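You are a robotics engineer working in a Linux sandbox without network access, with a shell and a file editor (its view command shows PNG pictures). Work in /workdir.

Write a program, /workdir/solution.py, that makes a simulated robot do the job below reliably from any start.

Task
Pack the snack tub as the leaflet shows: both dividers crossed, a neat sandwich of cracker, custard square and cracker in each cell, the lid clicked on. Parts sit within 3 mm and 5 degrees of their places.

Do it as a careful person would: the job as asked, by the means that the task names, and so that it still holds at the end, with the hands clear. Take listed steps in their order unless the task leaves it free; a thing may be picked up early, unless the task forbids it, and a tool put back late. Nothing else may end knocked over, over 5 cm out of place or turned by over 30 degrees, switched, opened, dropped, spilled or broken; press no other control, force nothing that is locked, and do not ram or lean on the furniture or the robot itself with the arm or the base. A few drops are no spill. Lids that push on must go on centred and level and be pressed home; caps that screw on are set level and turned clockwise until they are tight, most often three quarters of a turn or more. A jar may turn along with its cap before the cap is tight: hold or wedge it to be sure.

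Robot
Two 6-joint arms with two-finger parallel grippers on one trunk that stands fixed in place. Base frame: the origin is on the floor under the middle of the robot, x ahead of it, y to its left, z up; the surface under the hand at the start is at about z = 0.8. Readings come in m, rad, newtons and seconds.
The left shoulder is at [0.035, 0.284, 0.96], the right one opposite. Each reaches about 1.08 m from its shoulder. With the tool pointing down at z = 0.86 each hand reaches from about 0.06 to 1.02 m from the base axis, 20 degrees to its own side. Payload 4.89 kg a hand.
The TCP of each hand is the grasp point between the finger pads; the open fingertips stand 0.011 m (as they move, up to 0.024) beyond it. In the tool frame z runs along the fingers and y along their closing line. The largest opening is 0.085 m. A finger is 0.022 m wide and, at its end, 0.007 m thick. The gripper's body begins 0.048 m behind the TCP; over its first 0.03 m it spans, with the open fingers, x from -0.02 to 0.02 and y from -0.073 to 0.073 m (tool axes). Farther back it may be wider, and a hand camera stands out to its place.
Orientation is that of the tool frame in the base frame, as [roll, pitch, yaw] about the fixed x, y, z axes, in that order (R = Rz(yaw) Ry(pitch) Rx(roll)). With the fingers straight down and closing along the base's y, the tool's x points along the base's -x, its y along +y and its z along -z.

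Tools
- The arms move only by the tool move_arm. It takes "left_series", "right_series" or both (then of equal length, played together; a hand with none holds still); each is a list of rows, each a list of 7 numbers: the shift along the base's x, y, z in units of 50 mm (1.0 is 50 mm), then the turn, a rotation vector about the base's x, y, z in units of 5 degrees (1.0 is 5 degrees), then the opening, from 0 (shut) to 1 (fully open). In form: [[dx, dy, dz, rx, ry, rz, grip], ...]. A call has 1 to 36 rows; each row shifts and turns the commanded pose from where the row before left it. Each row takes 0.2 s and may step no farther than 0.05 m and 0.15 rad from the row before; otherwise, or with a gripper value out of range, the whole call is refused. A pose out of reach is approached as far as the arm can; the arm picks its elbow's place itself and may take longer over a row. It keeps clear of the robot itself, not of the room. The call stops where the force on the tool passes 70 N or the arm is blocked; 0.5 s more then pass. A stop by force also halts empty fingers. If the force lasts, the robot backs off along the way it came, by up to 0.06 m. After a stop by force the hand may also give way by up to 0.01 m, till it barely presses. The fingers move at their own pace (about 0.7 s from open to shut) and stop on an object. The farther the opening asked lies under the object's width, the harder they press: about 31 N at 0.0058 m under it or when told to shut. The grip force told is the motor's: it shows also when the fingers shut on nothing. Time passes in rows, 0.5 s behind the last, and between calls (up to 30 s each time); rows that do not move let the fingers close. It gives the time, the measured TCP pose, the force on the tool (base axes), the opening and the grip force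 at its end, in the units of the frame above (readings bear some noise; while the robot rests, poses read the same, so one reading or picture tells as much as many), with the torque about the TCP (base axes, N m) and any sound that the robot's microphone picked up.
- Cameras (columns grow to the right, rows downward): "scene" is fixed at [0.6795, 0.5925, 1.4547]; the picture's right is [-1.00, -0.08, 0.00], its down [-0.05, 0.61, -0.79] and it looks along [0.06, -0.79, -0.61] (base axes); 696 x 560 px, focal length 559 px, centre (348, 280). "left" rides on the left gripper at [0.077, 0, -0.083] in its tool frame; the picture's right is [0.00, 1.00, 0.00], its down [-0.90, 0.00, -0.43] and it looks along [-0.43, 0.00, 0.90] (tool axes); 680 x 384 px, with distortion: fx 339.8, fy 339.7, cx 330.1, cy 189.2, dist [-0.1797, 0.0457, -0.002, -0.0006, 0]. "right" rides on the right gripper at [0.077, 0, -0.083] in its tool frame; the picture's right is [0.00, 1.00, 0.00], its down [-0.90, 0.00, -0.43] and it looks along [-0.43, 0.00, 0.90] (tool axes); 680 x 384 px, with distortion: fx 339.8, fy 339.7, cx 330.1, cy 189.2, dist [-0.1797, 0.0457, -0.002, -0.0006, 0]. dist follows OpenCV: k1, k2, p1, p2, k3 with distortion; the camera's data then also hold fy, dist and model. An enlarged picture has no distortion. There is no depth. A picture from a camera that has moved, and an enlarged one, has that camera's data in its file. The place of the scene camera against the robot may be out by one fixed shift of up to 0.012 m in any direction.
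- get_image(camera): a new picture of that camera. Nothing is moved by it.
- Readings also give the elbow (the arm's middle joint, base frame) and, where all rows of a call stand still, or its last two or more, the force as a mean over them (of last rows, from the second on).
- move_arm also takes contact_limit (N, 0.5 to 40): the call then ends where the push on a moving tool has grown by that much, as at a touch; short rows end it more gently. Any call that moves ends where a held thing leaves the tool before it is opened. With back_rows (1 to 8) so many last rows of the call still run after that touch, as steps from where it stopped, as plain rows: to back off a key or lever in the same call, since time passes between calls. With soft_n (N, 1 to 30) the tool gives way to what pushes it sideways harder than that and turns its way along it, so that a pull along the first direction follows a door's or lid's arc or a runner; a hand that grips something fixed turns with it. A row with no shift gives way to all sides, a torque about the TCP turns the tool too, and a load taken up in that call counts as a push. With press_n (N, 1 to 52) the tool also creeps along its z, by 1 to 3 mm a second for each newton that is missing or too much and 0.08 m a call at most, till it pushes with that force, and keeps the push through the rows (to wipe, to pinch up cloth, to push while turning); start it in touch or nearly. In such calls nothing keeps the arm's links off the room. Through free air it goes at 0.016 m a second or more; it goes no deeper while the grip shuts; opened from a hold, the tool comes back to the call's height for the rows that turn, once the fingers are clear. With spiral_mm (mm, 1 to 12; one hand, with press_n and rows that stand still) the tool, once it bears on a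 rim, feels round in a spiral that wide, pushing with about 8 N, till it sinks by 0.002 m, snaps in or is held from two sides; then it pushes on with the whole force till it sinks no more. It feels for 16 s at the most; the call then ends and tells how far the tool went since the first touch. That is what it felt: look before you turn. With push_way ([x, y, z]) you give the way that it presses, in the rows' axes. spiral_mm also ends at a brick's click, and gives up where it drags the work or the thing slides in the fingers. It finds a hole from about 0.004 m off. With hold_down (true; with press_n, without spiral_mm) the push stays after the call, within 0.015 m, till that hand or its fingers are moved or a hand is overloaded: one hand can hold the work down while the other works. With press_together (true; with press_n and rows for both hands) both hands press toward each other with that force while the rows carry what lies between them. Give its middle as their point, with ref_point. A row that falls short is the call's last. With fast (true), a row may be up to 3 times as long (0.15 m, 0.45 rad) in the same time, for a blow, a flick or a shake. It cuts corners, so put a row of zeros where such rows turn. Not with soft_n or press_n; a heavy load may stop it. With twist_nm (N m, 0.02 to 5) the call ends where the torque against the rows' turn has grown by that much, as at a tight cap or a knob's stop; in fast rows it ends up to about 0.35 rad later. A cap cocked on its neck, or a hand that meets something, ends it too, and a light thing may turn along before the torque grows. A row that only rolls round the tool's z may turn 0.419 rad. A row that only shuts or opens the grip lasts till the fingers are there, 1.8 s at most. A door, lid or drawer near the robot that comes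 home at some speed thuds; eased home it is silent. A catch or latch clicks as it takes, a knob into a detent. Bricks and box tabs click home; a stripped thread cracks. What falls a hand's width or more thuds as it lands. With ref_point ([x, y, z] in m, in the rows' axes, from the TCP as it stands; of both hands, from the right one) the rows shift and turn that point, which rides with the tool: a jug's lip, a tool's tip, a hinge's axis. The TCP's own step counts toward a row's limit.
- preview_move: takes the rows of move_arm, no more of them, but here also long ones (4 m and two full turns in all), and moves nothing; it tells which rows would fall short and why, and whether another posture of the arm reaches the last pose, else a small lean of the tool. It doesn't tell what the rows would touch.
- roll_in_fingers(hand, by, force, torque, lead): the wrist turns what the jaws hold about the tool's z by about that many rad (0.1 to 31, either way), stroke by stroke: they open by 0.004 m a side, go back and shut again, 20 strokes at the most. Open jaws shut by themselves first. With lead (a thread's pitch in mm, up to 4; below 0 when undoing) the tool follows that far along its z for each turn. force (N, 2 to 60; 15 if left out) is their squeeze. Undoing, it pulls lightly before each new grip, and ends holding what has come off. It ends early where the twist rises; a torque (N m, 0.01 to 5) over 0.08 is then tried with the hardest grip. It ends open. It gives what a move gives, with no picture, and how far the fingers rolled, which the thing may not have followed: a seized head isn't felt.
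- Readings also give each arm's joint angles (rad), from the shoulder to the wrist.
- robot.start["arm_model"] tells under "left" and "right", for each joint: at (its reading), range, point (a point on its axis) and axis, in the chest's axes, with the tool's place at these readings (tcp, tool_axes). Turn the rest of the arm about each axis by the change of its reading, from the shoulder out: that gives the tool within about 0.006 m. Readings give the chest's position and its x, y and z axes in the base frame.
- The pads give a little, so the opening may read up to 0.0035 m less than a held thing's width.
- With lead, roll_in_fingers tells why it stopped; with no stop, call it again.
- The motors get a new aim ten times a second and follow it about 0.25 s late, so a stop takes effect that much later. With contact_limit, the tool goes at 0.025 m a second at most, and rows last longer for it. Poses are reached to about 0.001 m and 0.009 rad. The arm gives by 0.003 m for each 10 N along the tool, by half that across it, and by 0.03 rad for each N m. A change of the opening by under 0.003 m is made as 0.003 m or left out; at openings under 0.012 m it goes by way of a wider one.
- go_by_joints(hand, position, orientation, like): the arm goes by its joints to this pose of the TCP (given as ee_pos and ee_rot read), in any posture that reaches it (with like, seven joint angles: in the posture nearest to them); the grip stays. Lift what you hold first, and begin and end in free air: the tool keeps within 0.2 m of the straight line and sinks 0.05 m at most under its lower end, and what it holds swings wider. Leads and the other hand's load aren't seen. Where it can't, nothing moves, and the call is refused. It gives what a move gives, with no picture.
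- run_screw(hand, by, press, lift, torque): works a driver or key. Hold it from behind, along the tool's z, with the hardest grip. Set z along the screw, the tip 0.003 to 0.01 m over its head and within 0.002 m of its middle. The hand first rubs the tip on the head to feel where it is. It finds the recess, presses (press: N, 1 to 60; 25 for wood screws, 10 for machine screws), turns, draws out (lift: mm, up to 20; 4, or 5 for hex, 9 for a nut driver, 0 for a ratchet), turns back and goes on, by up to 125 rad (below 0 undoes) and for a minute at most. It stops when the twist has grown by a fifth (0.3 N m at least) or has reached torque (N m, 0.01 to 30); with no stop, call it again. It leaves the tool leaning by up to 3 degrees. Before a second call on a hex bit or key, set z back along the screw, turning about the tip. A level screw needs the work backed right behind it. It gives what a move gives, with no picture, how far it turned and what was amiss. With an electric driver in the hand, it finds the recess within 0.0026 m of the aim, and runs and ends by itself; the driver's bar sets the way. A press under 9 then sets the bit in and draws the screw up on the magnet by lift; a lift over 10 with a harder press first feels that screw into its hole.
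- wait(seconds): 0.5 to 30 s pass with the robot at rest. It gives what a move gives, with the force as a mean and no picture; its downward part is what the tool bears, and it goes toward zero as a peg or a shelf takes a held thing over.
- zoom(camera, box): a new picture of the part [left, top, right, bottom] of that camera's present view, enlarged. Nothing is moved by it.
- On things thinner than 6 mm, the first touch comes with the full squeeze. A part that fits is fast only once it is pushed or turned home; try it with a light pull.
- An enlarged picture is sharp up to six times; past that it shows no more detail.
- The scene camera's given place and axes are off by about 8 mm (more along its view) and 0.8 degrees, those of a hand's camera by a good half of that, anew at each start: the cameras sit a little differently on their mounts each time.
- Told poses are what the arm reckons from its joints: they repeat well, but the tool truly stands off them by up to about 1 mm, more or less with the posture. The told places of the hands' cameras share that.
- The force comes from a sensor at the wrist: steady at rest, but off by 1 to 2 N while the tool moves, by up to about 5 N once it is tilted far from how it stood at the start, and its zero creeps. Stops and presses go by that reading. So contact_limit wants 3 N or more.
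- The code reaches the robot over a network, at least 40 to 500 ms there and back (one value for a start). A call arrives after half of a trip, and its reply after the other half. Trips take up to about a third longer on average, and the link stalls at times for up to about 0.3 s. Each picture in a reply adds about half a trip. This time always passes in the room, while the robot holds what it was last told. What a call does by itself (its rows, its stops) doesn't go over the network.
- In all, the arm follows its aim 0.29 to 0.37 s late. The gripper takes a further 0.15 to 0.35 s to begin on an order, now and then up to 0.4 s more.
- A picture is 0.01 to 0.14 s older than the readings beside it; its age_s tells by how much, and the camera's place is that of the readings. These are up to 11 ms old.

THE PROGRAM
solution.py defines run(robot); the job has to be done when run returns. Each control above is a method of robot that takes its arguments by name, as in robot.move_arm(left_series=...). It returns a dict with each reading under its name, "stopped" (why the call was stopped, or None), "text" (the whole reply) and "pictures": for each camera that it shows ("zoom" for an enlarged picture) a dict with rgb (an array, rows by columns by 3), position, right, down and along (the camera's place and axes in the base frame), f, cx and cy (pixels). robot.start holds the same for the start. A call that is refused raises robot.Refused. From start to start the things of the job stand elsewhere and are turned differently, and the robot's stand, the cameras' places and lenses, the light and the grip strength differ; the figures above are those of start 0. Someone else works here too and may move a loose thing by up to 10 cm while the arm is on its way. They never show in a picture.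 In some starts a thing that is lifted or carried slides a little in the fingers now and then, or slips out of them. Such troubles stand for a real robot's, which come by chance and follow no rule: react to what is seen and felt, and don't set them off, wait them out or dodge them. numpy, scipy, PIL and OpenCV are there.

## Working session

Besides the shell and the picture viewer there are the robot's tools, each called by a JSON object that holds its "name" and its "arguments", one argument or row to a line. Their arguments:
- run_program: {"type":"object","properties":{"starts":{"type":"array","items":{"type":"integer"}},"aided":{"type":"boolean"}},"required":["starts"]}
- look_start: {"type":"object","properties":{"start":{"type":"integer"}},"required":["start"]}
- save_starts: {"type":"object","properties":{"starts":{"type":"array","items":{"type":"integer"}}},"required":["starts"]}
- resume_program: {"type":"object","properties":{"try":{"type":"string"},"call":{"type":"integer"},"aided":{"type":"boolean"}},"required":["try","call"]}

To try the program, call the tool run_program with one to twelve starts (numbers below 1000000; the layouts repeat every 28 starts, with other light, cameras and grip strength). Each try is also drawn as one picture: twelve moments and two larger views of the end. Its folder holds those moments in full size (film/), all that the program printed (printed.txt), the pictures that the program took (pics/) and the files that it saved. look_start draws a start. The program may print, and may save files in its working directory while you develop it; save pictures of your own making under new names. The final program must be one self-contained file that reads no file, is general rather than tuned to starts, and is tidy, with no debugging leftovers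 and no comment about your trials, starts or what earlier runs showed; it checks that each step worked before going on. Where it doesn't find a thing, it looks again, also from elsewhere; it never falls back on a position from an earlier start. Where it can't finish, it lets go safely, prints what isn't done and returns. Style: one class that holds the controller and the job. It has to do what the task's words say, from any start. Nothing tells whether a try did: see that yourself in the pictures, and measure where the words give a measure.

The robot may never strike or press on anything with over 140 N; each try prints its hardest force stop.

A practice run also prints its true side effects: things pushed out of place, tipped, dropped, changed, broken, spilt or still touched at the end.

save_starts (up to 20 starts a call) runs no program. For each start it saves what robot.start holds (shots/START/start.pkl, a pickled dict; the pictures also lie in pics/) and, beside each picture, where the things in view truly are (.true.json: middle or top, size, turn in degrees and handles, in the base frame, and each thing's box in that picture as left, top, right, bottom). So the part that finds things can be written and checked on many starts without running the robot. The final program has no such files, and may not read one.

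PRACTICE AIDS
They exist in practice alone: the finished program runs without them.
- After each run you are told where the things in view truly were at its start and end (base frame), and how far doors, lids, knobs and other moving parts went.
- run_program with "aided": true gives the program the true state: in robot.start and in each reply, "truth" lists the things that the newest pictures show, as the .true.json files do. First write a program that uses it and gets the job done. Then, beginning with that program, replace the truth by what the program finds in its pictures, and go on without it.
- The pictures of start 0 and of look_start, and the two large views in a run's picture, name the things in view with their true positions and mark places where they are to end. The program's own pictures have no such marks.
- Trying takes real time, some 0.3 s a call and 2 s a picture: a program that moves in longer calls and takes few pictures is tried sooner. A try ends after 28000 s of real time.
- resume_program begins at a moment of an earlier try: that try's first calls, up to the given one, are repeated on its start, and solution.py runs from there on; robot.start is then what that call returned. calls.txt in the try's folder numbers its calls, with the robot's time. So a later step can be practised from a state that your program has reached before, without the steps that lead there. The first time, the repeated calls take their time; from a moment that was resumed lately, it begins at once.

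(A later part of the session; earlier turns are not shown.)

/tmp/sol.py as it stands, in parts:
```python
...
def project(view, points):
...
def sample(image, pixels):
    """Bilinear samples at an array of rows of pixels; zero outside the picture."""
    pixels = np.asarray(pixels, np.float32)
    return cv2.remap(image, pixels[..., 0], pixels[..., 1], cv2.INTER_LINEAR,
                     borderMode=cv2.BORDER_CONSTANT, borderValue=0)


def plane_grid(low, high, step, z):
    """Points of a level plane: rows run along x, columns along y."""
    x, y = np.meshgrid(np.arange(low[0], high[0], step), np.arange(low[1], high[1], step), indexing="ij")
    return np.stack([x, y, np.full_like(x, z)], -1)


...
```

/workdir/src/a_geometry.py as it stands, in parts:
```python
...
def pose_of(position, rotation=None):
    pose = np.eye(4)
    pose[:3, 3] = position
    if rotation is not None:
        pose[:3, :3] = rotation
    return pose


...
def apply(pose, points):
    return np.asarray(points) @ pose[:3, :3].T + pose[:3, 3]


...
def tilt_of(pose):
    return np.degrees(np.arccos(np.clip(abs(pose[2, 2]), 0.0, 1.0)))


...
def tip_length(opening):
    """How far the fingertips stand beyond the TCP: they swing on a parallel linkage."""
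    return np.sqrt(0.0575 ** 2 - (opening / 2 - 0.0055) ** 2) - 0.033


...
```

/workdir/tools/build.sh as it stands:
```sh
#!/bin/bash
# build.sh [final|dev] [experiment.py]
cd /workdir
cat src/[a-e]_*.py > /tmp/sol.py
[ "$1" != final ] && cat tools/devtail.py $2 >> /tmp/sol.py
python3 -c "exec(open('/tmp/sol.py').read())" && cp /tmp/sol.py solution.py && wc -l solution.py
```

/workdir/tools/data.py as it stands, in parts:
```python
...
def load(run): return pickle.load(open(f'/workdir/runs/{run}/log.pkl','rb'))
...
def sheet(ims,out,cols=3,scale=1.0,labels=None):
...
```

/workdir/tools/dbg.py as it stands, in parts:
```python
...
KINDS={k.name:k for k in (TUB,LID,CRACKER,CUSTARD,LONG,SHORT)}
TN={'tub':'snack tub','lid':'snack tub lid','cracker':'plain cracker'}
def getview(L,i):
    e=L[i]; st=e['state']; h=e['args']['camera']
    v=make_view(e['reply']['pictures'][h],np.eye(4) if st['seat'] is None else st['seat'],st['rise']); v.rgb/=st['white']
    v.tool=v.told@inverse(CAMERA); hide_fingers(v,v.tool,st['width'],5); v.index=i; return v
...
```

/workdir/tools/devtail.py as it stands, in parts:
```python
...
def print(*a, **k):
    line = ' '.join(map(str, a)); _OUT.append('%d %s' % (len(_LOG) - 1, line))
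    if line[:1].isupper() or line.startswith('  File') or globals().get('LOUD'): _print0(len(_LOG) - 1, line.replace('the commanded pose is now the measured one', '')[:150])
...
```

{"name": "run_program", "arguments": {
  "starts": [1,3,4,6,7,9],
  "aided": true
}}

```text
start 1: the program ran to its end; ended at 1862 s after 954 calls; force stops 0; side effects: none; picture: runs/026_start1/film.png
truly, at the start (base frame, m): snack tub middle [0.826, -0.005, 0.823], turned -91.0 degrees; long divider middle [0.862, -0.26, 0.823], turned -76.0 degrees; short divider middle [0.808, -0.273, 0.823], turned -76.0 degrees; plain cracker middle [0.601, 0.276, 0.817], turned -91.0 degrees; plain cracker middle [0.671, 0.273, 0.817], turned -91.0 degrees; custard square middle [0.665, -0.358, 0.805], turned -91.0 degrees; plain cracker middle [0.597, 0.186, 0.817], turned -93.0 degrees; plain cracker middle [0.667, 0.183, 0.817], turned -95.0 degrees; custard square middle [0.704, -0.236, 0.813], turned -90.0 degrees; plain cracker middle [0.594, 0.096, 0.817], turned -93.0 degrees; plain cracker middle [0.664, 0.093, 0.817], turned -95.0 degrees; custard square middle [0.573, -0.104, 0.813], turned -38.0 degrees; plain cracker middle [0.59, 0.006, 0.817], turned -90.0 degrees; plain cracker middle [0.66, 0.003, 0.817], turned -92.0 degrees; custard square middle [0.625, -0.218, 0.813], turned -79.0 degrees; snack tub lid middle [0.801, 0.238, 0.814], turned -94.0 degrees
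truly, at the end (base frame, m): snack tub middle [0.8, -0.02, 0.823], turned -91.0 degrees; long divider middle [0.801, -0.019, 0.819], turned -91.0 degrees; short divider middle [0.801, -0.02, 0.819], turned -1.0 degrees; plain cracker middle [0.765, -0.067, 0.823], turned 0.0 degrees; plain cracker middle [0.766, 0.03, 0.823], turned -91.0 degrees; custard square middle [0.764, -0.068, 0.815], turned -91.0 degrees; plain cracker middle [0.766, 0.03, 0.807], turned -90.0 degrees; custard square middle [0.765, 0.03, 0.815], turned 0.0 degrees; plain cracker middle [0.763, -0.068, 0.807], turned -91.0 degrees; plain cracker middle [0.837, -0.069, 0.807], turned -91.0 degrees; custard square middle [0.836, -0.068, 0.815], turned -91.0 degrees; snack tub lid middle [0.8, -0.02, 0.852], turned -91.0 degrees; torn margarine pouch middle [0.696, -0.7, 0.804], its own corners [[0.778, -0.771, 0.802], [0.75, -0.617, 0.82], [0.62, -0.628, 0.802], [0.635, -0.789, 0.802]], 100% lying open
364 Looking again: the cracker slipped out of the fingers.
403 Looking again: the cracker slipped out of the fingers.
441 Looking again: the arm was stopped: stopped in row 3 (right hand): the held thing left the tool; .
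609 Looking again: the custard square has moved.
953 Lid off [ 0.4 -2.   0.8] 0.1
954 The tub is packed and its lid is on.

start 3: the program ran to its end; ended at 1052 s after 546 calls; force stops 0; side effects: none; picture: runs/026_start3/film.png
truly, at the start (base frame, m): snack tub middle [0.935, -0.117, 0.823], turned -87.0 degrees; long divider middle [0.953, -0.359, 0.823], turned -99.0 degrees; short divider middle [0.898, -0.35, 0.823], turned -99.0 degrees; plain cracker middle [0.685, 0.2, 0.817], turned -84.0 degrees; plain cracker middle [0.754, 0.205, 0.817], turned -84.0 degrees; custard square middle [0.778, -0.199, 0.813], turned 149.0 degrees; plain cracker middle [0.691, 0.11, 0.817], turned -87.0 degrees; plain cracker middle [0.761, 0.115, 0.817], turned -88.0 degrees; custard square middle [0.689, -0.338, 0.813], turned 27.0 degrees; plain cracker middle [0.697, 0.021, 0.817], turned -86.0 degrees; plain cracker middle [0.767, 0.025, 0.817], turned -88.0 degrees; custard square middle [0.674, -0.194, 0.813], turned -176.0 degrees; plain cracker middle [0.704, -0.069, 0.817], turned -83.0 degrees; plain cracker middle [0.773, -0.064, 0.817], turned -85.0 degrees; custard square middle [0.812, -0.494, 0.805], turned -142.0 degrees; snack tub lid middle [0.919, 0.136, 0.814], turned -84.0 degrees
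truly, at the end (base frame, m): snack tub middle [0.906, -0.137, 0.823], turned -88.0 degrees; long divider middle [0.906, -0.137, 0.819], turned -88.0 degrees; short divider middle [0.897, -0.35, 0.823], turned -100.0 degrees; plain cracker middle [0.685, 0.2, 0.817], turned -84.0 degrees; plain cracker middle [0.754, 0.205, 0.817], turned -84.0 degrees; custard square middle [0.778, -0.199, 0.813], turned 149.0 degrees; plain cracker middle [0.691, 0.11, 0.817], turned -87.0 degrees; plain cracker middle [0.761, 0.115, 0.817], turned -88.0 degrees; custard square middle [0.689, -0.338, 0.813], turned 27.0 degrees; plain cracker middle [0.697, 0.021, 0.817], turned -86.0 degrees; plain cracker middle [0.767, 0.025, 0.817], turned -88.0 degrees; custard square middle [0.674, -0.194, 0.813], turned -176.0 degrees; plain cracker middle [0.704, -0.069, 0.817], turned -83.0 degrees; plain cracker middle [0.773, -0.064, 0.817], turned -85.0 degrees; custard square middle [0.812, -0.494, 0.805], turned -142.0 degrees; snack tub lid middle [0.919, 0.136, 0.814], turned -84.0 degrees
55 Looking again: the tub is not in sight.
117 Looking again: no long divider is where one was seen.
159 Looking again: no long divider is where one was seen.
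176 Looking again: the tub is not in sight.
340 Looking again: no short divider is where one was seen.
382 Looking again: no short divider is where one was seen.
424 Looking again: no short divider is where one was seen.
441 Looking again: the tub is not in sight.
459 Looking again: the tub is not in sight.
502 Looking again: no short divider is where one was seen.
519 Looking again: the tub is not in sight.
537 Looking again: the tub is not in sight.
546 Stopped: the short divider could not be put in its place. Not packed: short divider, cracker, cracker, cracker, cracker, custard square, custard squar

start 4: the program ran to its end; ended at 1791 s after 839 calls; force stops 0; side effects: none; picture: runs/026_start4/film.png
truly, at the start (base frame, m): snack tub middle [0.898, -0.11, 0.823], turned -90.0 degrees; long divider middle [0.896, -0.407, 0.823], turned -75.0 degrees; short divider middle [0.842, -0.421, 0.823], turned -75.0 degrees; plain cracker middle [0.646, 0.176, 0.817], turned -90.0 degrees; plain cracker middle [0.716, 0.174, 0.817], turned -90.0 degrees; custard square middle [0.728, -0.242, 0.813], turned -96.0 degrees; plain cracker middle [0.643, 0.086, 0.817], turned -93.0 degrees; plain cracker middle [0.713, 0.084, 0.817], turned -94.0 degrees; custard square middle [0.741, -0.344, 0.813], turned -138.0 degrees; plain cracker middle [0.641, -0.004, 0.817], turned -92.0 degrees; plain cracker middle [0.71, -0.006, 0.817], turned -94.0 degrees; custard square middle [0.656, -0.173, 0.811], turned 179.0 degrees; plain cracker middle [0.638, -0.094, 0.817], turned -89.0 degrees; plain cracker middle [0.708, -0.096, 0.817], turned -91.0 degrees; custard square middle [0.631, -0.382, 0.812], turned -180.0 degrees; snack tub lid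 middle [0.901, 0.151, 0.814], turned -99.0 degrees
truly, at the end (base frame, m): snack tub middle [0.853, -0.13, 0.823], turned -91.0 degrees; short divider middle [0.852, -0.129, 0.819], turned 0.0 degrees; plain cracker middle [0.816, -0.178, 0.823], turned -91.0 degrees; plain cracker middle [0.817, -0.08, 0.823], turned -91.0 degrees; plain cracker middle [0.817, -0.08, 0.807], turned -91.0 degrees; plain cracker middle [0.816, -0.179, 0.807], turned -90.0 degrees; custard square middle [0.817, -0.08, 0.815], turned 90.0 degrees; custard square middle [0.816, -0.179, 0.815], turned 179.0 degrees; snack tub lid middle [0.853, -0.13, 0.852], turned -90.0 degrees; custard board middle [0.689, -0.285, 0.804], turned -96.0 degrees
838 Lid off [-1.   0.2  0.4] 0.2
839 The tub is packed and its lid is on.

start 6: the program ran to its end; ended at 1740 s after 814 calls; force stops 0; side effects: none; picture: runs/026_start6/film.png
truly, at the start (base frame, m): snack tub middle [0.864, -0.09, 0.823], turned -90.0 degrees; long divider middle [0.923, -0.32, 0.823], turned -63.0 degrees; short divider middle [0.873, -0.345, 0.823], turned -63.0 degrees; plain cracker middle [0.65, 0.273, 0.817], turned -92.0 degrees; plain cracker middle [0.719, 0.268, 0.817], turned -92.0 degrees; custard square middle [0.73, -0.154, 0.813], turned -33.0 degrees; plain cracker middle [0.644, 0.183, 0.817], turned -95.0 degrees; plain cracker middle [0.714, 0.179, 0.817], turned -96.0 degrees; custard square middle [0.739, -0.329, 0.813], turned 28.0 degrees; plain cracker middle [0.638, 0.093, 0.817], turned -94.0 degrees; plain cracker middle [0.708, 0.089, 0.817], turned -96.0 degrees; custard square middle [0.615, -0.196, 0.812], turned -174.0 degrees; plain cracker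 middle [0.632, 0.003, 0.817], turned -91.0 degrees; plain cracker middle [0.702, -0.001, 0.817], turned -93.0 degrees; custard square middle [0.654, -0.276, 0.813], turned -92.0 degrees; snack tub lid middle [0.866, 0.201, 0.814], turned -93.0 degrees
truly, at the end (base frame, m): snack tub middle [0.853, -0.092, 0.823], turned -71.0 degrees; long divider middle [0.853, -0.091, 0.819], turned -71.0 degrees; short divider middle [0.853, -0.091, 0.819], turned 19.0 degrees; plain cracker middle [0.65, 0.273, 0.817], turned -92.0 degrees; plain cracker middle [0.72, 0.269, 0.817], turned -92.0 degrees; custard square middle [0.871, -0.034, 0.815], turned 109.0 degrees; plain cracker middle [0.645, 0.183, 0.817], turned -95.0 degrees; plain cracker middle [0.715, 0.179, 0.817], turned -96.0 degrees; custard square middle [0.733, -0.324, 0.813], turned 33.0 degrees; plain cracker middle [0.834, -0.15, 0.807], turned -161.0 degrees; plain cracker middle [0.902, -0.126, 0.807], turned -70.0 degrees; custard square middle [0.615, -0.196, 0.812], turned -174.0 degrees; plain cracker middle [0.803, -0.057, 0.807], turned -71.0 degrees; plain cracker middle [0.871, -0.034, 0.807], turned -71.0 degrees; custard square middle [0.654, -0.276, 0.813], turned -92.0 degrees; snack tub lid middle [0.866, 0.201, 0.814], turned -93.0 degrees
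555 Looking again: the custard square slipped out of the fingers.
589 Looking again: the custard square has moved.
627 Looking again: the custard square slipped out of the fingers.
665 Looking again: the custard square slipped out of the fingers.
703 Looking again: the custard square slipped out of the fingers.
741 Looking again: the custard square slipped out of the fingers.
773 Looking again: the custard square has moved.
805 Looking again: the custard square has moved.
814 Stopped: the custard square could not be put in its place. Not packed: custard square, custard square, custard square, cracker, cracker, cracker, crac

start 7: the program ran to its end; ended at 1695 s after 886 calls; force stops 0; side effects: none; picture: runs/026_start7/film.png
truly, at the start (base frame, m): snack tub middle [0.929, -0.167, 0.823], turned -88.0 degrees; long divider middle [0.922, -0.411, 0.823], turned -53.0 degrees; short divider middle [0.878, -0.444, 0.823], turned -53.0 degrees; plain cracker middle [0.702, 0.146, 0.817], turned -87.0 degrees; plain cracker middle [0.772, 0.147, 0.817], turned -87.0 degrees; custard square middle [0.747, -0.466, 0.805], turned 150.0 degrees; plain cracker middle [0.704, 0.056, 0.817], turned -90.0 degrees; plain cracker middle [0.774, 0.057, 0.817], turned -91.0 degrees; custard square middle [0.758, -0.358, 0.813], turned -94.0 degrees; plain cracker middle [0.706, -0.034, 0.817], turned -89.0 degrees; plain cracker middle [0.776, -0.033, 0.817], turned -91.0 degrees; custard square middle [0.703, -0.233, 0.813], turned -16.0 degrees; plain cracker middle [0.708, -0.124, 0.817], turned -86.0 degrees; plain cracker middle [0.778, -0.123, 0.817], turned -88.0 degrees; custard square middle [0.69, -0.355, 0.813], turned -94.0 degrees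; snack tub lid middle [0.947, 0.087, 0.814], turned -100.0 degrees
truly, at the end (base frame, m): snack tub middle [0.901, -0.181, 0.823], turned -88.0 degrees; long divider middle [0.901, -0.18, 0.819], turned -88.0 degrees; short divider middle [0.901, -0.18, 0.819], turned 2.0 degrees; plain cracker middle [0.866, -0.231, 0.823], turned -88.0 degrees; plain cracker middle [0.863, -0.134, 0.823], turned -88.0 degrees; custard square middle [0.867, -0.23, 0.815], turned -178.0 degrees; plain cracker middle [0.939, -0.228, 0.823], turned -178.0 degrees; plain cracker middle [0.935, -0.132, 0.823], turned -88.0 degrees; plain cracker middle [0.867, -0.231, 0.807], turned -88.0 degrees; plain cracker middle [0.864, -0.133, 0.807], turned -88.0 degrees; plain cracker middle [0.936, -0.131, 0.807], turned -88.0 degrees; custard square middle [0.865, -0.133, 0.815], turned -178.0 degrees; snack tub lid middle [0.901, -0.181, 0.852], turned -88.0 degrees; custard board middle [0.727, -0.311, 0.804], turned -93.0 degrees
885 Lid off [-0.6  0.2  0.2] 0.0
886 The tub is packed and its lid is on.

start 9: the program ran to its end; ended at 1364 s after 793 calls; force stops 0; side effects: none; picture: runs/026_start9/film.png
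truly, at the start (base frame, m): snack tub middle [0.833, -0.232, 0.823], turned -87.0 degrees; long divider middle [0.854, -0.445, 0.823], turned -91.0 degrees; short divider middle [0.798, -0.445, 0.823], turned -91.0 degrees; plain cracker middle [0.6, 0.134, 0.817], turned -88.0 degrees; plain cracker middle [0.67, 0.134, 0.817], turned -88.0 degrees; custard square middle [0.688, -0.293, 0.813], turned -81.0 degrees; plain cracker middle [0.601, 0.044, 0.817], turned -91.0 degrees; plain cracker middle [0.671, 0.044, 0.817], turned -92.0 degrees; custard square middle [0.672, -0.426, 0.813], turned -91.0 degrees; plain cracker middle [0.602, -0.046, 0.817], turned -90.0 degrees; plain cracker middle [0.672, -0.046, 0.817], turned -92.0 degrees; custard square middle [0.584, -0.412, 0.813], turned 167.0 degrees; plain cracker middle [0.602, -0.136, 0.817], turned -87.0 degrees; plain cracker middle [0.672, -0.136, 0.817], turned -89.0 degrees; custard square middle [0.625, -0.559, 0.805], turned 95.0 degrees; snack tub lid middle [0.861, 0.028, 0.814], turned -75.0 degrees
truly, at the end (base frame, m): snack tub middle [0.833, -0.234, 0.823], turned -88.0 degrees; plain cracker middle [0.799, -0.284, 0.823], turned -88.0 degrees; plain cracker middle [0.799, -0.284, 0.807], turned -87.0 degrees; custard square middle [0.799, -0.284, 0.815], turned 93.0 degrees; snack tub lid middle [0.833, -0.234, 0.852], turned -88.0 degrees; custard board middle [0.638, -0.38, 0.804], turned -90.0 degrees
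792 Lid off [ 0.2 -0.1  1.9] 0.2
793 The tub is packed and its lid is on.
```

```bash
cd /workdir/tools; python3 dbg.py 026_start6 list 544 557 | cut -c1-170;  python3 dbg.py 026_start6 list 582 590 | cut -c1-170; echo; python3 dbg.py 026_start1 list 355 366 | cut -c1-170;python3 dbg.py 026_start1 list 399 405 | cut -c1-170; python3 dbg.py 026_start1 list 437 443 | cut -c1-170
```

```text
544 IMG look_round/_look
545 look_round/travel/move 25 [ 0.7444 -0.3462  0.8972] F [0.6, -1.6, -0.7] w 85.3 0.0N 
546 IMG look_round/_look
      detect custard square sup 1.00 str 0.90 seen 1.00 g-0.1 [ 0.7381 -0.3291  0.8123] 28.19 err [-0.9 -0.1 -0.7] y0 t11/11
      detect custard square sup 1.00 str 0.88 seen 0.71 g-0.2 [ 0.6537 -0.2763  0.814 ] -1.71 err [-0.3 -0.3  1. ] y0 t2/0
547 pick/travel/move 18 [ 0.7385 -0.3324  0.8618] F [0.8, -0.9, -0.2] w 66.3 0.1N 
548 IMG pick/_look
      pick custard square sup 1.00 str 0.80 seen 1.00 g-0.2 [ 0.7382 -0.3293  0.8123] 28.12 err [-0.8 -0.3 -0.7] y0 t11/11
      pick custard square sup 1.00 str 0.87 seen 1.00 g-0.1 [ 0.7381 -0.3292  0.8122] 28.18 err [-0.9 -0.2 -0.8] y0 t11/11
549 pick/travel/move 6 [ 0.7386 -0.3323  0.8395] F [0.9, -1.5, -0.3] w 66.3 0.2N 
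550 IMG pick/_look
      pick custard square sup 1.00 str 0.79 seen 1.00 g-0.2 [ 0.7386 -0.3291  0.8122] 28.27 err [-0.4 -0.1 -0.8] y0 t11/11
      pick custard square sup 1.00 str 0.85 seen 1.00 g-0.1 [ 0.7382 -0.3292  0.8122] 28.17 err [-0.8 -0.2 -0.8] y0 t11/11
551 fetch/pick/move 2 [ 0.7386 -0.3322  0.8396] F [0.7, -1.3, -0.4] w 66.3 0.0N 
552 pack/fetch/pick 5 [ 0.7388 -0.3324  0.8273] F [0.5, -1.3, 0.4] w 66.3 0.0N 
553 fetch/pick/set_opening 1 [ 0.7386 -0.3316  0.8267] F [1.0, -1.5, 0.1] w 58.0 0.9N stopped in row 1 (right hand): the held thing left the tool; the comma
554 fetch/pick/set_opening 1 [ 0.7386 -0.3316  0.8266] F [0.9, -1.3, 0.1] w 54.2 0.1N 
555 fetch/pick/move 4 [ 0.7382 -0.3316  0.8412] F [0.4, -1.4, -0.3] w 54.2 0.0N 
556 pack/empty_hands/set_opening 1 [ 0.7382 -0.3316  0.8411] F [0.2, -1.3, -0.5] w 59.2 0.0N 
582 look_round/travel/move 10 [ 0.741  -0.3087  0.897 ] F [1.1, -0.2, 0.0] w 85.3 0.1N 
583 IMG look_round/_look
584 look_round/travel/move 25 [ 0.7449 -0.3448  0.8971] F [0.6, -1.7, -0.3] w 85.3 0.1N 
585 IMG look_round/_look
      detect custard square sup 0.75 str 0.66 seen 1.00 g-0.4 [ 0.7371 -0.3277  0.8148] 27.84 err [-1.9  1.3  1.8] y-0 t14/12
      detect custard square sup 1.00 str 0.87 seen 0.72 g-0.3 [ 0.654  -0.2765  0.8151] -1.73 err [ 0.  -0.5  2.1] y0 t1/0
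586 pick/travel/move 18 [ 0.7386 -0.3303  0.8645] F [0.6, -1.8, -0.4] w 66.3 0.0N 
587 IMG pick/_look
      pick custard square sup 0.73 str 0.58 seen 1.00 g-0.3 [ 0.7364 -0.3282  0.8147] 28.46 err [-2.6  0.8  1.7] y0 t14/12
      pick custard square sup 0.71 str 0.63 seen 0.97 g-0.2 [ 0.7383 -0.3296  0.8112] 28.02 err [-0.7 -0.6 -1.8] y0 t20/12
588 pick/travel/move 7 [ 0.7397 -0.335   0.8376] F [0.8, -1.3, -0.3] w 66.3 0.0N 
589 IMG pick/_look
      pick custard square sup 0.54 str 0.43 seen 0.82 g-0.0 [ 0.739  -0.3301  0.811 ] 28.14 err [-0.  -1.1 -2. ] y0 t20/12

355 IMG look_round/_look
      detect cracker sup 0.99 str 0.97 seen 1.00 g-0.2 [0.6595 0.0039 0.8171] -1.13 err [-0.5  0.9  0.1] y1 t2/0
      detect cracker sup 1.00 str 0.98 seen 0.89 g-0.2 [0.5899 0.0065 0.8179] 0.99 err [-0.1  0.5  0.9] y1 t2/0
356 pick/travel/move 10 [0.6586 0.0039 0.869 ] F [-0.1, 0.4, 1.0] w 68.8 0.1N 
357 IMG pick/_look
      pick cracker sup 0.82 str 0.78 seen 1.00 g-0.1 [0.6597 0.004  0.8171] -0.73 err [-0.3  1.   0.1] y1 t2/0
      pick cracker sup 0.95 str 0.92 seen 1.00 g-0.2 [0.6596 0.0039 0.8174] -0.81 err [-0.4  0.9  0.4] y1 t2/0
358 pick/travel/move 7 [0.6592 0.0028 0.8438] F [0.1, -0.3, 0.4] w 68.8 0.1N 
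359 IMG pick/_look
      pick cracker sup 0.92 str 0.80 seen 1.00 g-0.3 [0.6599 0.0039 0.8174] -0.53 err [-0.1  0.9  0.4] y1 t2/0
      pick cracker sup 0.92 str 0.88 seen 1.00 g-0.2 [0.6596 0.004  0.8173] -0.88 err [-0.4  1.   0.3] y1 t2/0
360 fetch/pick/move 2 [0.6592 0.0039 0.8438] F [0.4, 0.8, 0.6] w 68.8 0.0N 
361 pack/fetch/pick 5 [0.6592 0.004  0.835 ] F [-0.6, 0.0, 1.4] w 68.8 0.0N 
362 fetch/pick/set_opening 1 [0.6587 0.0043 0.835 ] F [0.1, -0.4, 0.7] w 58.0 0.1N stopped in row 1 (right hand): the held thing left the tool; the comma
363 fetch/pick/set_opening 1 [0.6586 0.0039 0.8351] F [0.2, -0.5, 0.8] w 58.0 0.2N 
364 fetch/pick/move 4 [0.6587 0.0041 0.849 ] F [-0.1, 0.7, 0.9] w 58.0 0.0N 
365 pack/empty_hands/set_opening 1 [0.6587 0.0041 0.849 ] F [0.1, 0.9, 0.8] w 63.2 0.0N 
399 fetch/pick/move 2 [ 0.6581 -0.0029  0.8445] F [0.8, -0.3, 1.1] w 68.8 0.1N 
400 pack/fetch/pick 5 [ 0.6584 -0.0028  0.836 ] F [-0.6, -0.4, 0.9] w 68.8 0.0N 
401 fetch/pick/set_opening 1 [ 0.6589 -0.0016  0.8393] F [-0.6, -0.5, 0.8] w 57.3 0.0N stopped in row 1 (right hand): the held thing left the tool; the comma
402 fetch/pick/set_opening 1 [ 0.6591 -0.0015  0.8397] F [-0.8, -0.8, 0.4] w 57.3 0.0N 
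403 fetch/pick/move 4 [ 0.6587 -0.0017  0.8534] F [-0.5, -0.6, -0.3] w 57.3 0.1N 
404 pack/empty_hands/set_opening 1 [ 0.6587 -0.0017  0.8534] F [-0.4, -0.4, 0.1] w 62.3 0.1N 
437 IMG pick/_look
      pick cracker sup 0.93 str 0.82 seen 1.00 g-0.4 [ 0.6599 -0.0073  0.8177] 1.14 err [-0.1  0.7  0.7] y1 t2/0
      pick cracker sup 0.93 str 0.89 seen 1.00 g-0.2 [ 0.6596 -0.0074  0.8175] 0.77 err [-0.4  0.6  0.5] y1 t2/0
438 fetch/pick/move 2 [ 0.6583 -0.0077  0.8444] F [-0.3, -0.6, 1.4] w 69.1 0.1N 
439 pack/fetch/pick 5 [ 0.6582 -0.0074  0.8358] F [0.3, 0.5, 1.0] w 69.1 0.0N 
440 fetch/pick/set_opening 1 [ 0.6583 -0.0072  0.837 ] F [-0.4, 1.6, 4.1] w 57.7 2.6N 
441 fetch/pick/move 4 [ 0.658  -0.0075  0.8489] F [0.1, -0.4, 0.8] w 56.4 0.1N stopped in row 3 (right hand): the held thing left the tool; the comma
442 pack/empty_hands/set_opening 1 [ 0.658  -0.0077  0.8489] F [0.2, -0.3, 0.5] w 61.1 0.0N 
```

```bash
cd /workdir/tools; cat > t_pick.py <<'EOF'
"""grips of a run: finger tip heights over the part's true underside"""
from dbg import *
for run in sys.argv[1:]:
    L=load(run); last=None
    for i,e in enumerate(L):
        if 'state' in e: last=e
        if e['call']=='move_arm' and e['stack'][-2:]==['pick','set_opening'] and L[i-1]['stack'][-1]=='pick':
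            h='right' if 'right_series' in e['args'] else 'left'; r=L[i-1]['reply']; n=[n for n in last['notes'] if n['by']=='pick'][-1]; k=KINDS[n['kind']]
            if k.period>90: continue
            tool=pose_of(r[h+'_ee_pos'],Rotation.from_euler('xyz',r[h+'_ee_rot']).as_matrix()); w=k.size[1]
            tips=apply(tool,[[0,s*w/2,tip_length(w)] for s in (1,-1)])
            T=min([t for t in last['reply']['truth'] if t['name']==TN.get(k.name,k.name)],key=lambda t:np.linalg.norm(np.array(t['centre'])-n['pose'][:3,3]))
            print(run[4:],i,k.name[:7],'rise %.1f'%(last['state']['rise']*1e3),'tips',((tips[:,2]-T['centre'][2]+k.size[2]/2)*1e3).round(1),'tilt %.1f/%d'%(tilt_of(n['pose']),T['tilt']),'w %.1f %.1fN'%(e['reply'][h+'_gripper_width']*1e3,e['reply'][h+'_gripper_force']),'LEFT' if e['reply']['stopped'] else '')
EOF
python3 t_pick.py 026_start1 026_start6 026_start4; python3 dbg.py 026_start6 show 546 550 587 589
```

```text
start1 329 cracker rise 0.4 tips [1.8 0.8] tilt 1.8/0 w 60.8 8.1N 
start1 362 cracker rise 0.4 tips [2.4 1.7] tilt 1.8/0 w 58.0 0.1N LEFT
start1 401 cracker rise 0.4 tips [3.2 2.8] tilt 1.8/0 w 57.3 0.0N LEFT
start1 440 cracker rise 0.4 tips [3.  2.7] tilt 1.6/0 w 57.7 2.6N 
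start1 478 cracker rise 0.4 tips [2.3 1.8] tilt 1.6/0 w 60.5 7.2N 
start1 509 cracker rise 0.4 tips [1.5 0.7] tilt 1.8/0 w 60.5 7.1N 
start1 540 cracker rise 0.4 tips [1.4 1. ] tilt 1.4/0 w 60.5 7.9N 
start1 574 custard rise 0.4 tips [2.9 3.1] tilt 1.0/0 w 55.5 3.3N 
start1 646 custard rise 0.4 tips [3.  3.1] tilt 0.4/0 w 55.5 2.9N 
start1 683 custard rise 0.4 tips [2.6 2.9] tilt 0.6/0 w 63.5 1.5N LEFT
start1 722 custard rise 0.4 tips [2.9 3. ] tilt 1.1/0 w 55.2 4.2N 
start1 758 cracker rise 0.4 tips [1.6 0.8] tilt 1.6/0 w 60.5 8.9N 
start1 796 cracker rise 0.4 tips [0.5 0.9] tilt 1.0/0 w 60.5 7.7N 
start1 832 cracker rise 0.4 tips [2.7 2.2] tilt 1.4/0 w 60.5 8.8N 
start1 869 cracker rise 0.4 tips [0.7 1.5] tilt 0.8/0 w 60.1 8.5N 
start6 391 cracker rise 1.2 tips [-0.4 -1. ] tilt 1.8/0 w 60.1 11.4N 
start6 423 cracker rise 1.2 tips [-1.  -1.8] tilt 1.8/0 w 60.1 10.7N 
start6 454 cracker rise 1.2 tips [ 0.3 -0.7] tilt 1.4/0 w 60.1 9.3N 
start6 485 cracker rise 1.2 tips [-2.3 -0.7] tilt 1.6/0 w 60.1 10.0N 
start6 516 custard rise 1.2 tips [2.9 2.9] tilt 0.7/0 w 56.1 0.0N LEFT
start6 553 custard rise 1.2 tips [ 5.2 -4.3] tilt 11.2/11 w 58.0 0.9N LEFT
start6 626 custard rise 1.2 tips [ 7.2 -4.3] tilt 16.2/12 w 54.2 0.2N 
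start6 664 custard rise 1.2 tips [ 7.8 -4. ] tilt 16.9/11 w 54.2 0.5N 
start6 702 custard rise 1.2 tips [ 7.9 -3.4] tilt 16.1/12 w 54.2 0.0N 
start6 740 custard rise 1.2 tips [ 8.2 -3.7] tilt 16.9/12 w 54.2 0.2N 
start4 367 cracker rise 1.3 tips [0.7 0.1] tilt 2.1/0 w 60.1 10.1N 
start4 400 cracker rise 1.3 tips [-0.4 -1. ] tilt 1.7/0 w 60.1 9.7N 
start4 433 cracker rise 1.3 tips [-0.4 -1.4] tilt 1.4/0 w 60.1 9.0N 
start4 466 cracker rise 1.3 tips [-0.2 -0.6] tilt 1.2/0 w 60.5 9.5N 
start4 499 custard rise 1.3 tips [2.  2.1] tilt 0.3/0 w 55.8 4.4N 
start4 535 custard rise 1.3 tips [1.6 1.5] tilt 0.4/0 w 55.8 3.3N 
start4 574 custard rise 1.3 tips [ 1.1 -0.4] tilt 10.7/11 w 55.8 4.2N 
start4 610 custard rise 1.3 tips [ 6.5 -5.3] tilt 12.1/12 w 55.4 4.6N 
start4 646 cracker rise 1.3 tips [-1.4 -1.8] tilt 0.8/0 w 60.5 7.8N 
start4 684 cracker rise 1.3 tips [-0.5 -1.5] tilt 1.4/0 w 60.5 7.7N 
start4 720 cracker rise 1.3 tips [ 0.6 -0.4] tilt 1.6/0 w 60.1 9.8N 
start4 756 cracker rise 1.3 tips [ 0.  -0.8] tilt 1.2/0 w 60.1 9.4N 
```

View /workdir/view/a.png

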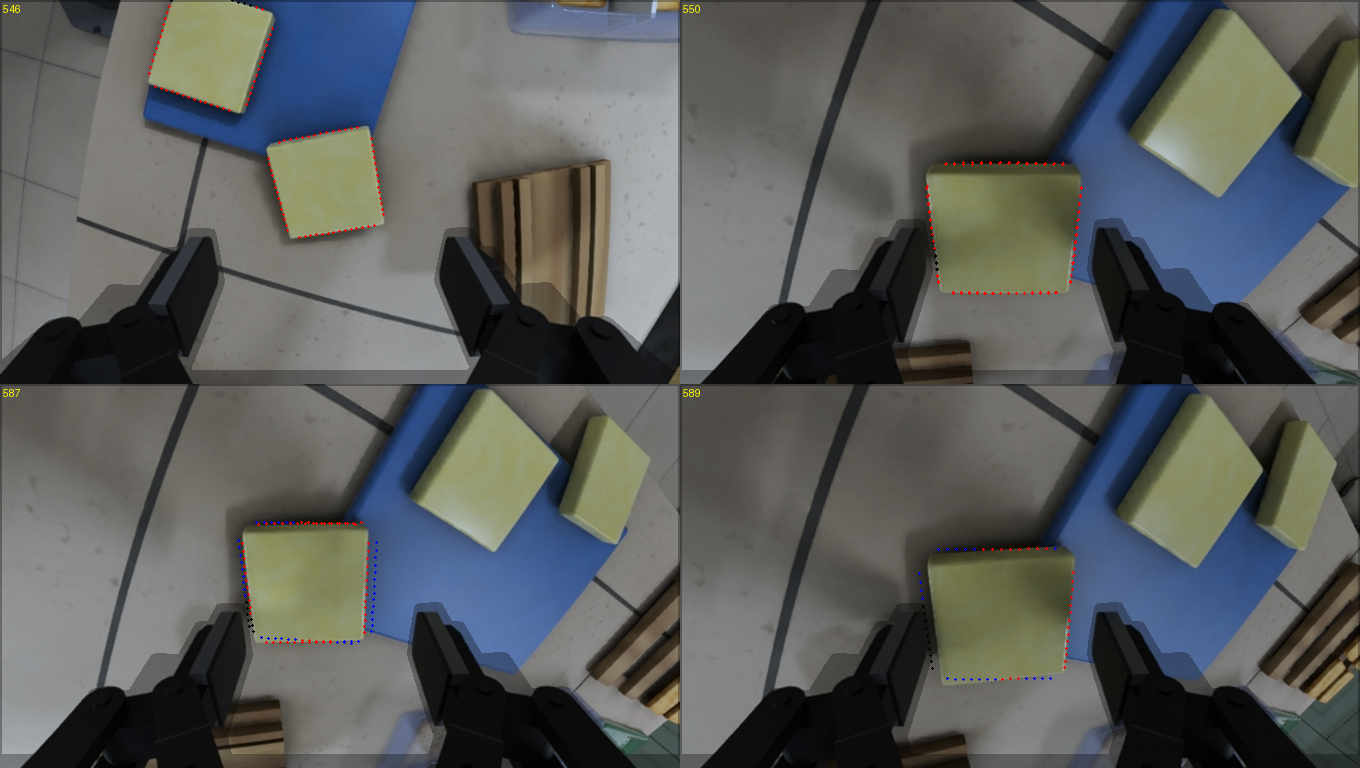

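```bash
cd /workdir/tools; cat > t_x.py <<'EOF'
from dbg import *
L=load('026_start6')
for i in (550,583,589,624,700,803):
    for t in L[i]['reply'].get('truth') or []:
        if t['name']=='custard square' and abs(t['centre'][1]+0.328)<0.02: print(i,t)
for i in (516,517,518,553,554): print(i,L[i]['reply']['text'][:700].replace('\n',' | '),'\n')
L=load('026_start1')
for i in (683,684,685,686): r=L[i]['reply']; print(i,r['time_s'],r['right_gripper_width'],r['right_gripper_force'],r['right_wrist_force'])
EOF
python3 t_x.py | cut -c1-620; tail -30 ../runs/026_start6/printed.txt | grep -i -v "looking" | cut -c1-300; ls ../runs/026_start6
```

```text
550 {'name': 'custard square', 'centre': [0.739, -0.329, 0.813], 'size': [0.057, 0.057, 0.011], 'yaw': 28.0, 'tilt': 11, 'foot_top_z': [0.8, 0.826]}
583 {'name': 'custard square', 'centre': [0.739, -0.329, 0.813], 'size': [0.057, 0.057, 0.011], 'yaw': 28.0, 'tilt': 12, 'foot_top_z': [0.8, 0.826]}
589 {'name': 'custard square', 'centre': [0.739, -0.329, 0.813], 'size': [0.057, 0.057, 0.011], 'yaw': 28.0, 'tilt': 12, 'foot_top_z': [0.8, 0.826]}
624 {'name': 'custard square', 'centre': [0.739, -0.329, 0.813], 'size': [0.057, 0.057, 0.011], 'yaw': 28.0, 'tilt': 12, 'foot_top_z': [0.8, 0.826]}
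700 {'name': 'custard square', 'centre': [0.737, -0.328, 0.813], 'size': [0.057, 0.057, 0.011], 'yaw': 30.0, 'tilt': 12, 'foot_top_z': [0.8, 0.826]}
803 {'name': 'custard square', 'centre': [0.733, -0.324, 0.813], 'size': [0.057, 0.057, 0.011], 'yaw': 33.0, 'tilt': 0, 'foot_top_z': [0.808, 0.819]}
516 time_s: 999.8 | left_ee_pos: [0.4601, 0.4991, 1.0786] | left_ee_rot: [3.138, 0.005, -3.138] | left_wrist_force: [-0.8, -0.5, -2.5] | left_mean force: [-0.93, -0.15, -1.97] | left_torque: [0.06, -0.12, 0.01] | left_gripper_width: 0.0853 | left_gripper_force: 0.0 | left_joint angles: [-0.529, -0.25, 0.0, 1.953, 1.709, 1.573, -0.527] | left_elbow: [-0.0271, 0.361, 1.372] | right_ee_pos: [0.7321, -0.1513, 0.829] | right_ee_rot: [-3.14, 0.185, 0.991] | right_wrist_force: [0.8, -0.3, -0.2] | right_mean force: [0.62, -0.25, 0.49] | right_torque: [0.03, 0.15, 0.0] | right_gripper_width: 0.0561 | right_gripper_force: 

517 time_s: 1000.9 | left_ee_pos: [0.4601, 0.4991, 1.0786] | left_ee_rot: [3.138, 0.005, -3.138] | left_wrist_force: [-1.1, 0.0, -1.8] | left_mean force: [-0.95, -0.14, -2.02] | left_torque: [0.0, -0.15, 0.01] | left_gripper_width: 0.0853 | left_gripper_force: 0.1 | left_joint angles: [-0.529, -0.25, 0.0, 1.953, 1.709, 1.573, -0.527] | left_elbow: [-0.0271, 0.361, 1.372] | right_ee_pos: [0.7321, -0.1513, 0.8293] | right_ee_rot: [-3.14, 0.185, 0.991] | right_wrist_force: [0.9, -0.3, 0.5] | right_mean force: [0.84, -0.25, 0.33] | right_torque: [0.03, 0.14, 0.0] | right_gripper_width: 0.0539 | right_gripper_force: 2

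518 time_s: 1002.6 | left_ee_pos: [0.4601, 0.499, 1.0786] | left_ee_rot: [3.138, 0.005, -3.138] | left_wrist_force: [-1.1, -0.1, -2.3] | left_torque: [0.0, -0.15, 0.01] | left_gripper_width: 0.0853 | left_gripper_force: 0.1 | left_joint angles: [-0.529, -0.25, 0.0, 1.953, 1.709, 1.573, -0.527] | left_elbow: [-0.0271, 0.361, 1.372] | right_ee_pos: [0.7318, -0.1512, 0.8433] | right_ee_rot: [-3.14, 0.185, 0.991] | right_wrist_force: [0.8, -0.7, -1.1] | right_torque: [0.07, 0.16, -0.02] | right_gripper_width: 0.0539 | right_gripper_force: 2.0 | right_joint angles: [0.237, 0.771, 0.0, 1.246, 1.881, 1.696, 2.396] | rig

553 time_s: 1074.7 | left_ee_pos: [0.4601, 0.499, 1.0786] | left_ee_rot: [3.138, 0.005, -3.138] | left_wrist_force: [-0.4, -0.2, -1.1] | left_mean force: [-0.35, 0.2, -1.25] | left_torque: [0.0, -0.03, 0.01] | left_gripper_width: 0.0853 | left_gripper_force: 0.1 | left_joint angles: [-0.529, -0.25, 0.0, 1.953, 1.709, 1.573, -0.527] | left_elbow: [-0.0271, 0.361, 1.372] | right_ee_pos: [0.7386, -0.3316, 0.8267] | right_ee_rot: [2.972, 0.093, -2.648] | right_wrist_force: [1.0, -1.5, 0.1] | right_mean force: [0.74, -1.54, 0.54] | right_torque: [0.2, 0.16, 0.04] | right_gripper_width: 0.058 | right_gripper_force: 0.9

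554 time_s: 1075.8 | left_ee_pos: [0.4601, 0.4991, 1.0786] | left_ee_rot: [3.138, 0.005, -3.138] | left_wrist_force: [-0.2, 0.2, -1.3] | left_mean force: [-0.36, 0.19, -1.27] | left_torque: [-0.05, -0.01, 0.01] | left_gripper_width: 0.0853 | left_gripper_force: 0.1 | left_joint angles: [-0.529, -0.25, 0.0, 1.953, 1.709, 1.573, -0.527] | left_elbow: [-0.0271, 0.361, 1.372] | right_ee_pos: [0.7386, -0.3316, 0.8266] | right_ee_rot: [2.972, 0.093, -2.648] | right_wrist_force: [0.9, -1.3, 0.1] | right_mean force: [0.88, -1.41, 0.08] | right_torque: [0.19, 0.12, 0.04] | right_gripper_width: 0.0542 | right_gripper_force

683 1360.3 0.0635 1.5 [0.0, 0.2, 0.4]
684 1361.3 0.0555 4.2 [0.0, -0.1, 0.8]
685 1363.0 0.0555 4.4 [0.4, 0.1, -0.6]
814 Stopped: the custard square could not be put in its place. Not packed: custard square, custard square, custard square, cracker, cracker, cracker, crac
calls.txt
film
film.png
log.pkl
out.txt
pics
printed.txt
solution.pyTraceback (most recent call last):
  File "/workdir/tools/t_x.py", line 8, in <module>
    for i in (683,684,685,686): r=L[i]['reply']; print(i,r['time_s'],r['right_gripper_width'],r['right_gripper_force'],r['right_wrist_force'])
                                                         ~^^^^^^^^^^
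KeyError: 'time_s'
```

```bash
cd /workdir/tools; cat > t_x.py <<'EOF'
from dbg import *
L=load('026_start6'); ims=[]
pose=[n for n in L[550]['notes']][-1]['pose']
for i in (545-1,546,583,585):
    v=getview(L,i); g=plane_grid((-.045,-.045),(.045,.045),.0003,0.0055); im=sample(v.rgb,project(v,apply(pose,g)))
    im=np.clip(im*1.3,0,255).astype(np.uint8).copy(); a=int((0.045-0.02845)/.0003); cv2.rectangle(im,(a,a),(300-a,300-a),(255,0,0),1); ims.append(im)
sheet(ims,'a.png',4,1,[544,546,583,585])
EOF
python3 t_x.py; grep -n "def sheet" -A12 data.py
```

```text
12:def sheet(ims,out,cols=3,scale=1.0,labels=None):
13-    ims=[Image.fromarray(np.clip(i,0,255).astype(np.uint8)).convert('RGB') for i in ims]
14-    ims=[i.resize((int(i.width*scale),int(i.height*scale)),Image.LANCZOS) for i in ims]
15-    w=max(i.width for i in ims);h=max(i.height for i in ims)
16-    W=Image.new('RGB',(w*cols,h*((len(ims)+cols-1)//cols)))
17-    for k,i in enumerate(ims):
18-        if labels is not None: ImageDraw.Draw(i).text((3,3),str(labels[k]),fill=(255,255,0))
19-        W.paste(i,((k%cols)*w,(k//cols)*h))
20-    W.save('/workdir/view/'+out)
21-def libs(*names):
22-    import os
23-    return ''.join(open(f).read() for f in sorted(glob.glob('/workdir/src/*.py')) if os.path.basename(f)[0] in names)
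24-def prep(G,L,seats,s,tag=None,hand=None):
```

View /workdir/view/a.png

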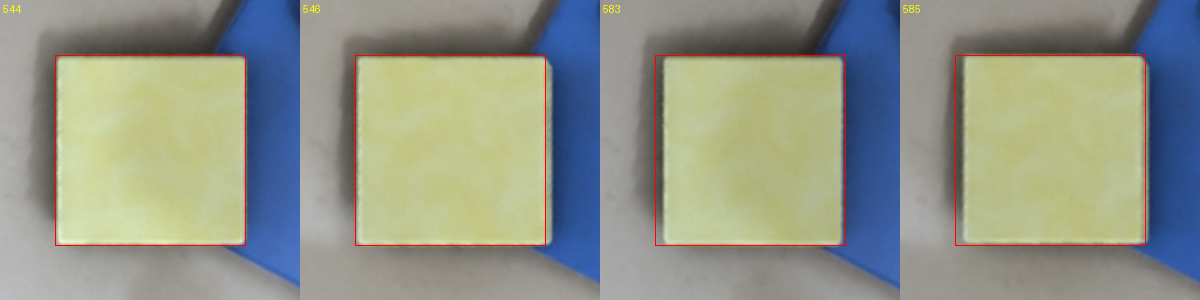

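```bash
cd /workdir/tools; sed -n '513,518p;551,555p' ../runs/026_start6/calls.txt | cut -c1-150; cat > x_grip.py <<'EOF'
LOUD=True
def experiment(robot):
    """closing on a custard square in several ways"""
    def grip(*ws):
        r=robot.move_arm(right_series=[[0,0,0,0,0,0,w/85] for w in ws]); return '%.1f/%.1fN%s'%(r['right_gripper_width']*1e3,r['right_gripper_force'],' STOP' if r['stopped'] else '')
    def width():
        rgb=np.asarray(robot.get_image(camera='right')['pictures']['right']['rgb'],float)
        row=cv2.GaussianBlur(rgb,(0,0),1)[222:232].mean(0); y=(row[:,1]-row[:,2])/(row[:,1]+10); m=np.median(y[300:360])
        return round(float(np.clip((y[200:460]/m-0.3)/0.4,0,1).sum()),1)
    print('px',width())
    for name,seq in [('60 57',[[60],[57]]),('59 56',[[59],[56]]),('58.5 55.5',[[58.5],[55.5]]),('58 55',[[58],[55]]),('57.5 54.5',[[57.5],[54.5]]),('57 54',[[57],[54]]),('56',[[56]]),('55',[[55]]),('56.5 53.5',[[59.5],[56.5],[53.5]]),('54',[[54]]),('54',[[54]]),('58 55',[[58],[55]])]:
        out=[grip(*s) for s in seq]; out.append(grip(seq[-1][-1])); grip(66); print(name,out,width())
EOF
./build.sh dev /workdir/tools/x_grip.py
```

```text
513 994.3 s get_image
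514 995.7 s move_arm
515 997.5 s move_arm
516 999.8 s move_arm
517 1000.9 s move_arm
518 1002.6 s move_arm
551 1070.8 s move_arm
552 1072.7 s move_arm
553 1074.7 s move_arm
554 1075.8 s move_arm
555 1077.4 s move_arm
1477 solution.py
```

{"name": "resume_program", "arguments": {
  "try": "026_start6",
  "call": 552,
  "aided": true
}}

```text
start 6: the program ran to its end; ended at 1139 s after 58 calls; force stops 0; side effects: none; picture: runs/027_start6/film.png
truly, at the start (base frame, m): snack tub middle [0.864, -0.09, 0.823], turned -90.0 degrees; long divider middle [0.923, -0.32, 0.823], turned -63.0 degrees; short divider middle [0.873, -0.345, 0.823], turned -63.0 degrees; plain cracker middle [0.65, 0.273, 0.817], turned -92.0 degrees; plain cracker middle [0.719, 0.268, 0.817], turned -92.0 degrees; custard square middle [0.73, -0.154, 0.813], turned -33.0 degrees; plain cracker middle [0.644, 0.183, 0.817], turned -95.0 degrees; plain cracker middle [0.714, 0.179, 0.817], turned -96.0 degrees; custard square middle [0.739, -0.329, 0.813], turned 28.0 degrees; plain cracker middle [0.638, 0.093, 0.817], turned -94.0 degrees; plain cracker middle [0.708, 0.089, 0.817], turned -96.0 degrees; custard square middle [0.615, -0.196, 0.812], turned -174.0 degrees; plain cracker middle [0.632, 0.003, 0.817], turned -91.0 degrees; plain cracker middle [0.702, -0.001, 0.817], turned -93.0 degrees; custard square middle [0.654, -0.276, 0.813], turned -92.0 degrees; snack tub lid middle [0.866, 0.201, 0.814], turned -93.0 degrees
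truly, at the end (base frame, m): snack tub middle [0.853, -0.092, 0.823], turned -71.0 degrees; long divider middle [0.853, -0.091, 0.819], turned -71.0 degrees; short divider middle [0.853, -0.091, 0.819], turned 19.0 degrees; plain cracker middle [0.65, 0.273, 0.817], turned -92.0 degrees; plain cracker middle [0.72, 0.269, 0.817], turned -92.0 degrees; custard square middle [0.871, -0.034, 0.815], turned 109.0 degrees; plain cracker middle [0.645, 0.183, 0.817], turned -95.0 degrees; plain cracker middle [0.715, 0.179, 0.817], turned -96.0 degrees; custard square middle [0.739, -0.329, 0.813], turned 28.0 degrees; plain cracker middle [0.834, -0.15, 0.807], turned -161.0 degrees; plain cracker middle [0.902, -0.126, 0.807], turned -70.0 degrees; custard square middle [0.615, -0.196, 0.812], turned -174.0 degrees; plain cracker middle [0.803, -0.057, 0.807], turned -71.0 degrees; plain cracker middle [0.871, -0.034, 0.807], turned -71.0 degrees; custard square middle [0.654, -0.276, 0.813], turned -92.0 degrees; snack tub lid middle [0.866, 0.201, 0.814], turned -93.0 degrees
1 px 167.1
6 60 57 ['60.5/0.1N', '57.3/0.1N', '57.3/0.0N'] 167.7
11 59 56 ['59.2/0.0N', '56.7/0.9N', '56.7/0.5N'] 167.4
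16 58.5 55.5 ['58.3/0.0N', '56.1/1.7N', '56.1/1.8N'] 167.9
21 58 55 ['58.0/0.1N', '56.1/2.6N', '56.1/2.7N'] 167.6
26 57.5 54.5 ['57.7/0.1N', '58.9/0.0N', '55.2/0.0N STOP'] 160.6
31 57 54 ['57.3/0.1N', '54.2/0.6N', '54.2/0.8N'] 160.5
35 56 ['56.4/0.2N', '56.4/0.1N'] 160.3
39 55 ['55.2/0.0N', '55.2/0.1N'] 160.5
45 56.5 53.5 ['59.2/0.1N', '56.4/0.1N', '53.6/0.9N', '53.6/1.5N'] 160.3
49 54 ['54.9/0.0N', '54.9/0.1N'] 160.6
53 54 ['54.9/0.0N', '54.9/0.0N'] 160.6
58 58 55 ['58.9/0.1N', '55.5/0.0N', '55.5/0.1N'] 160.8
```

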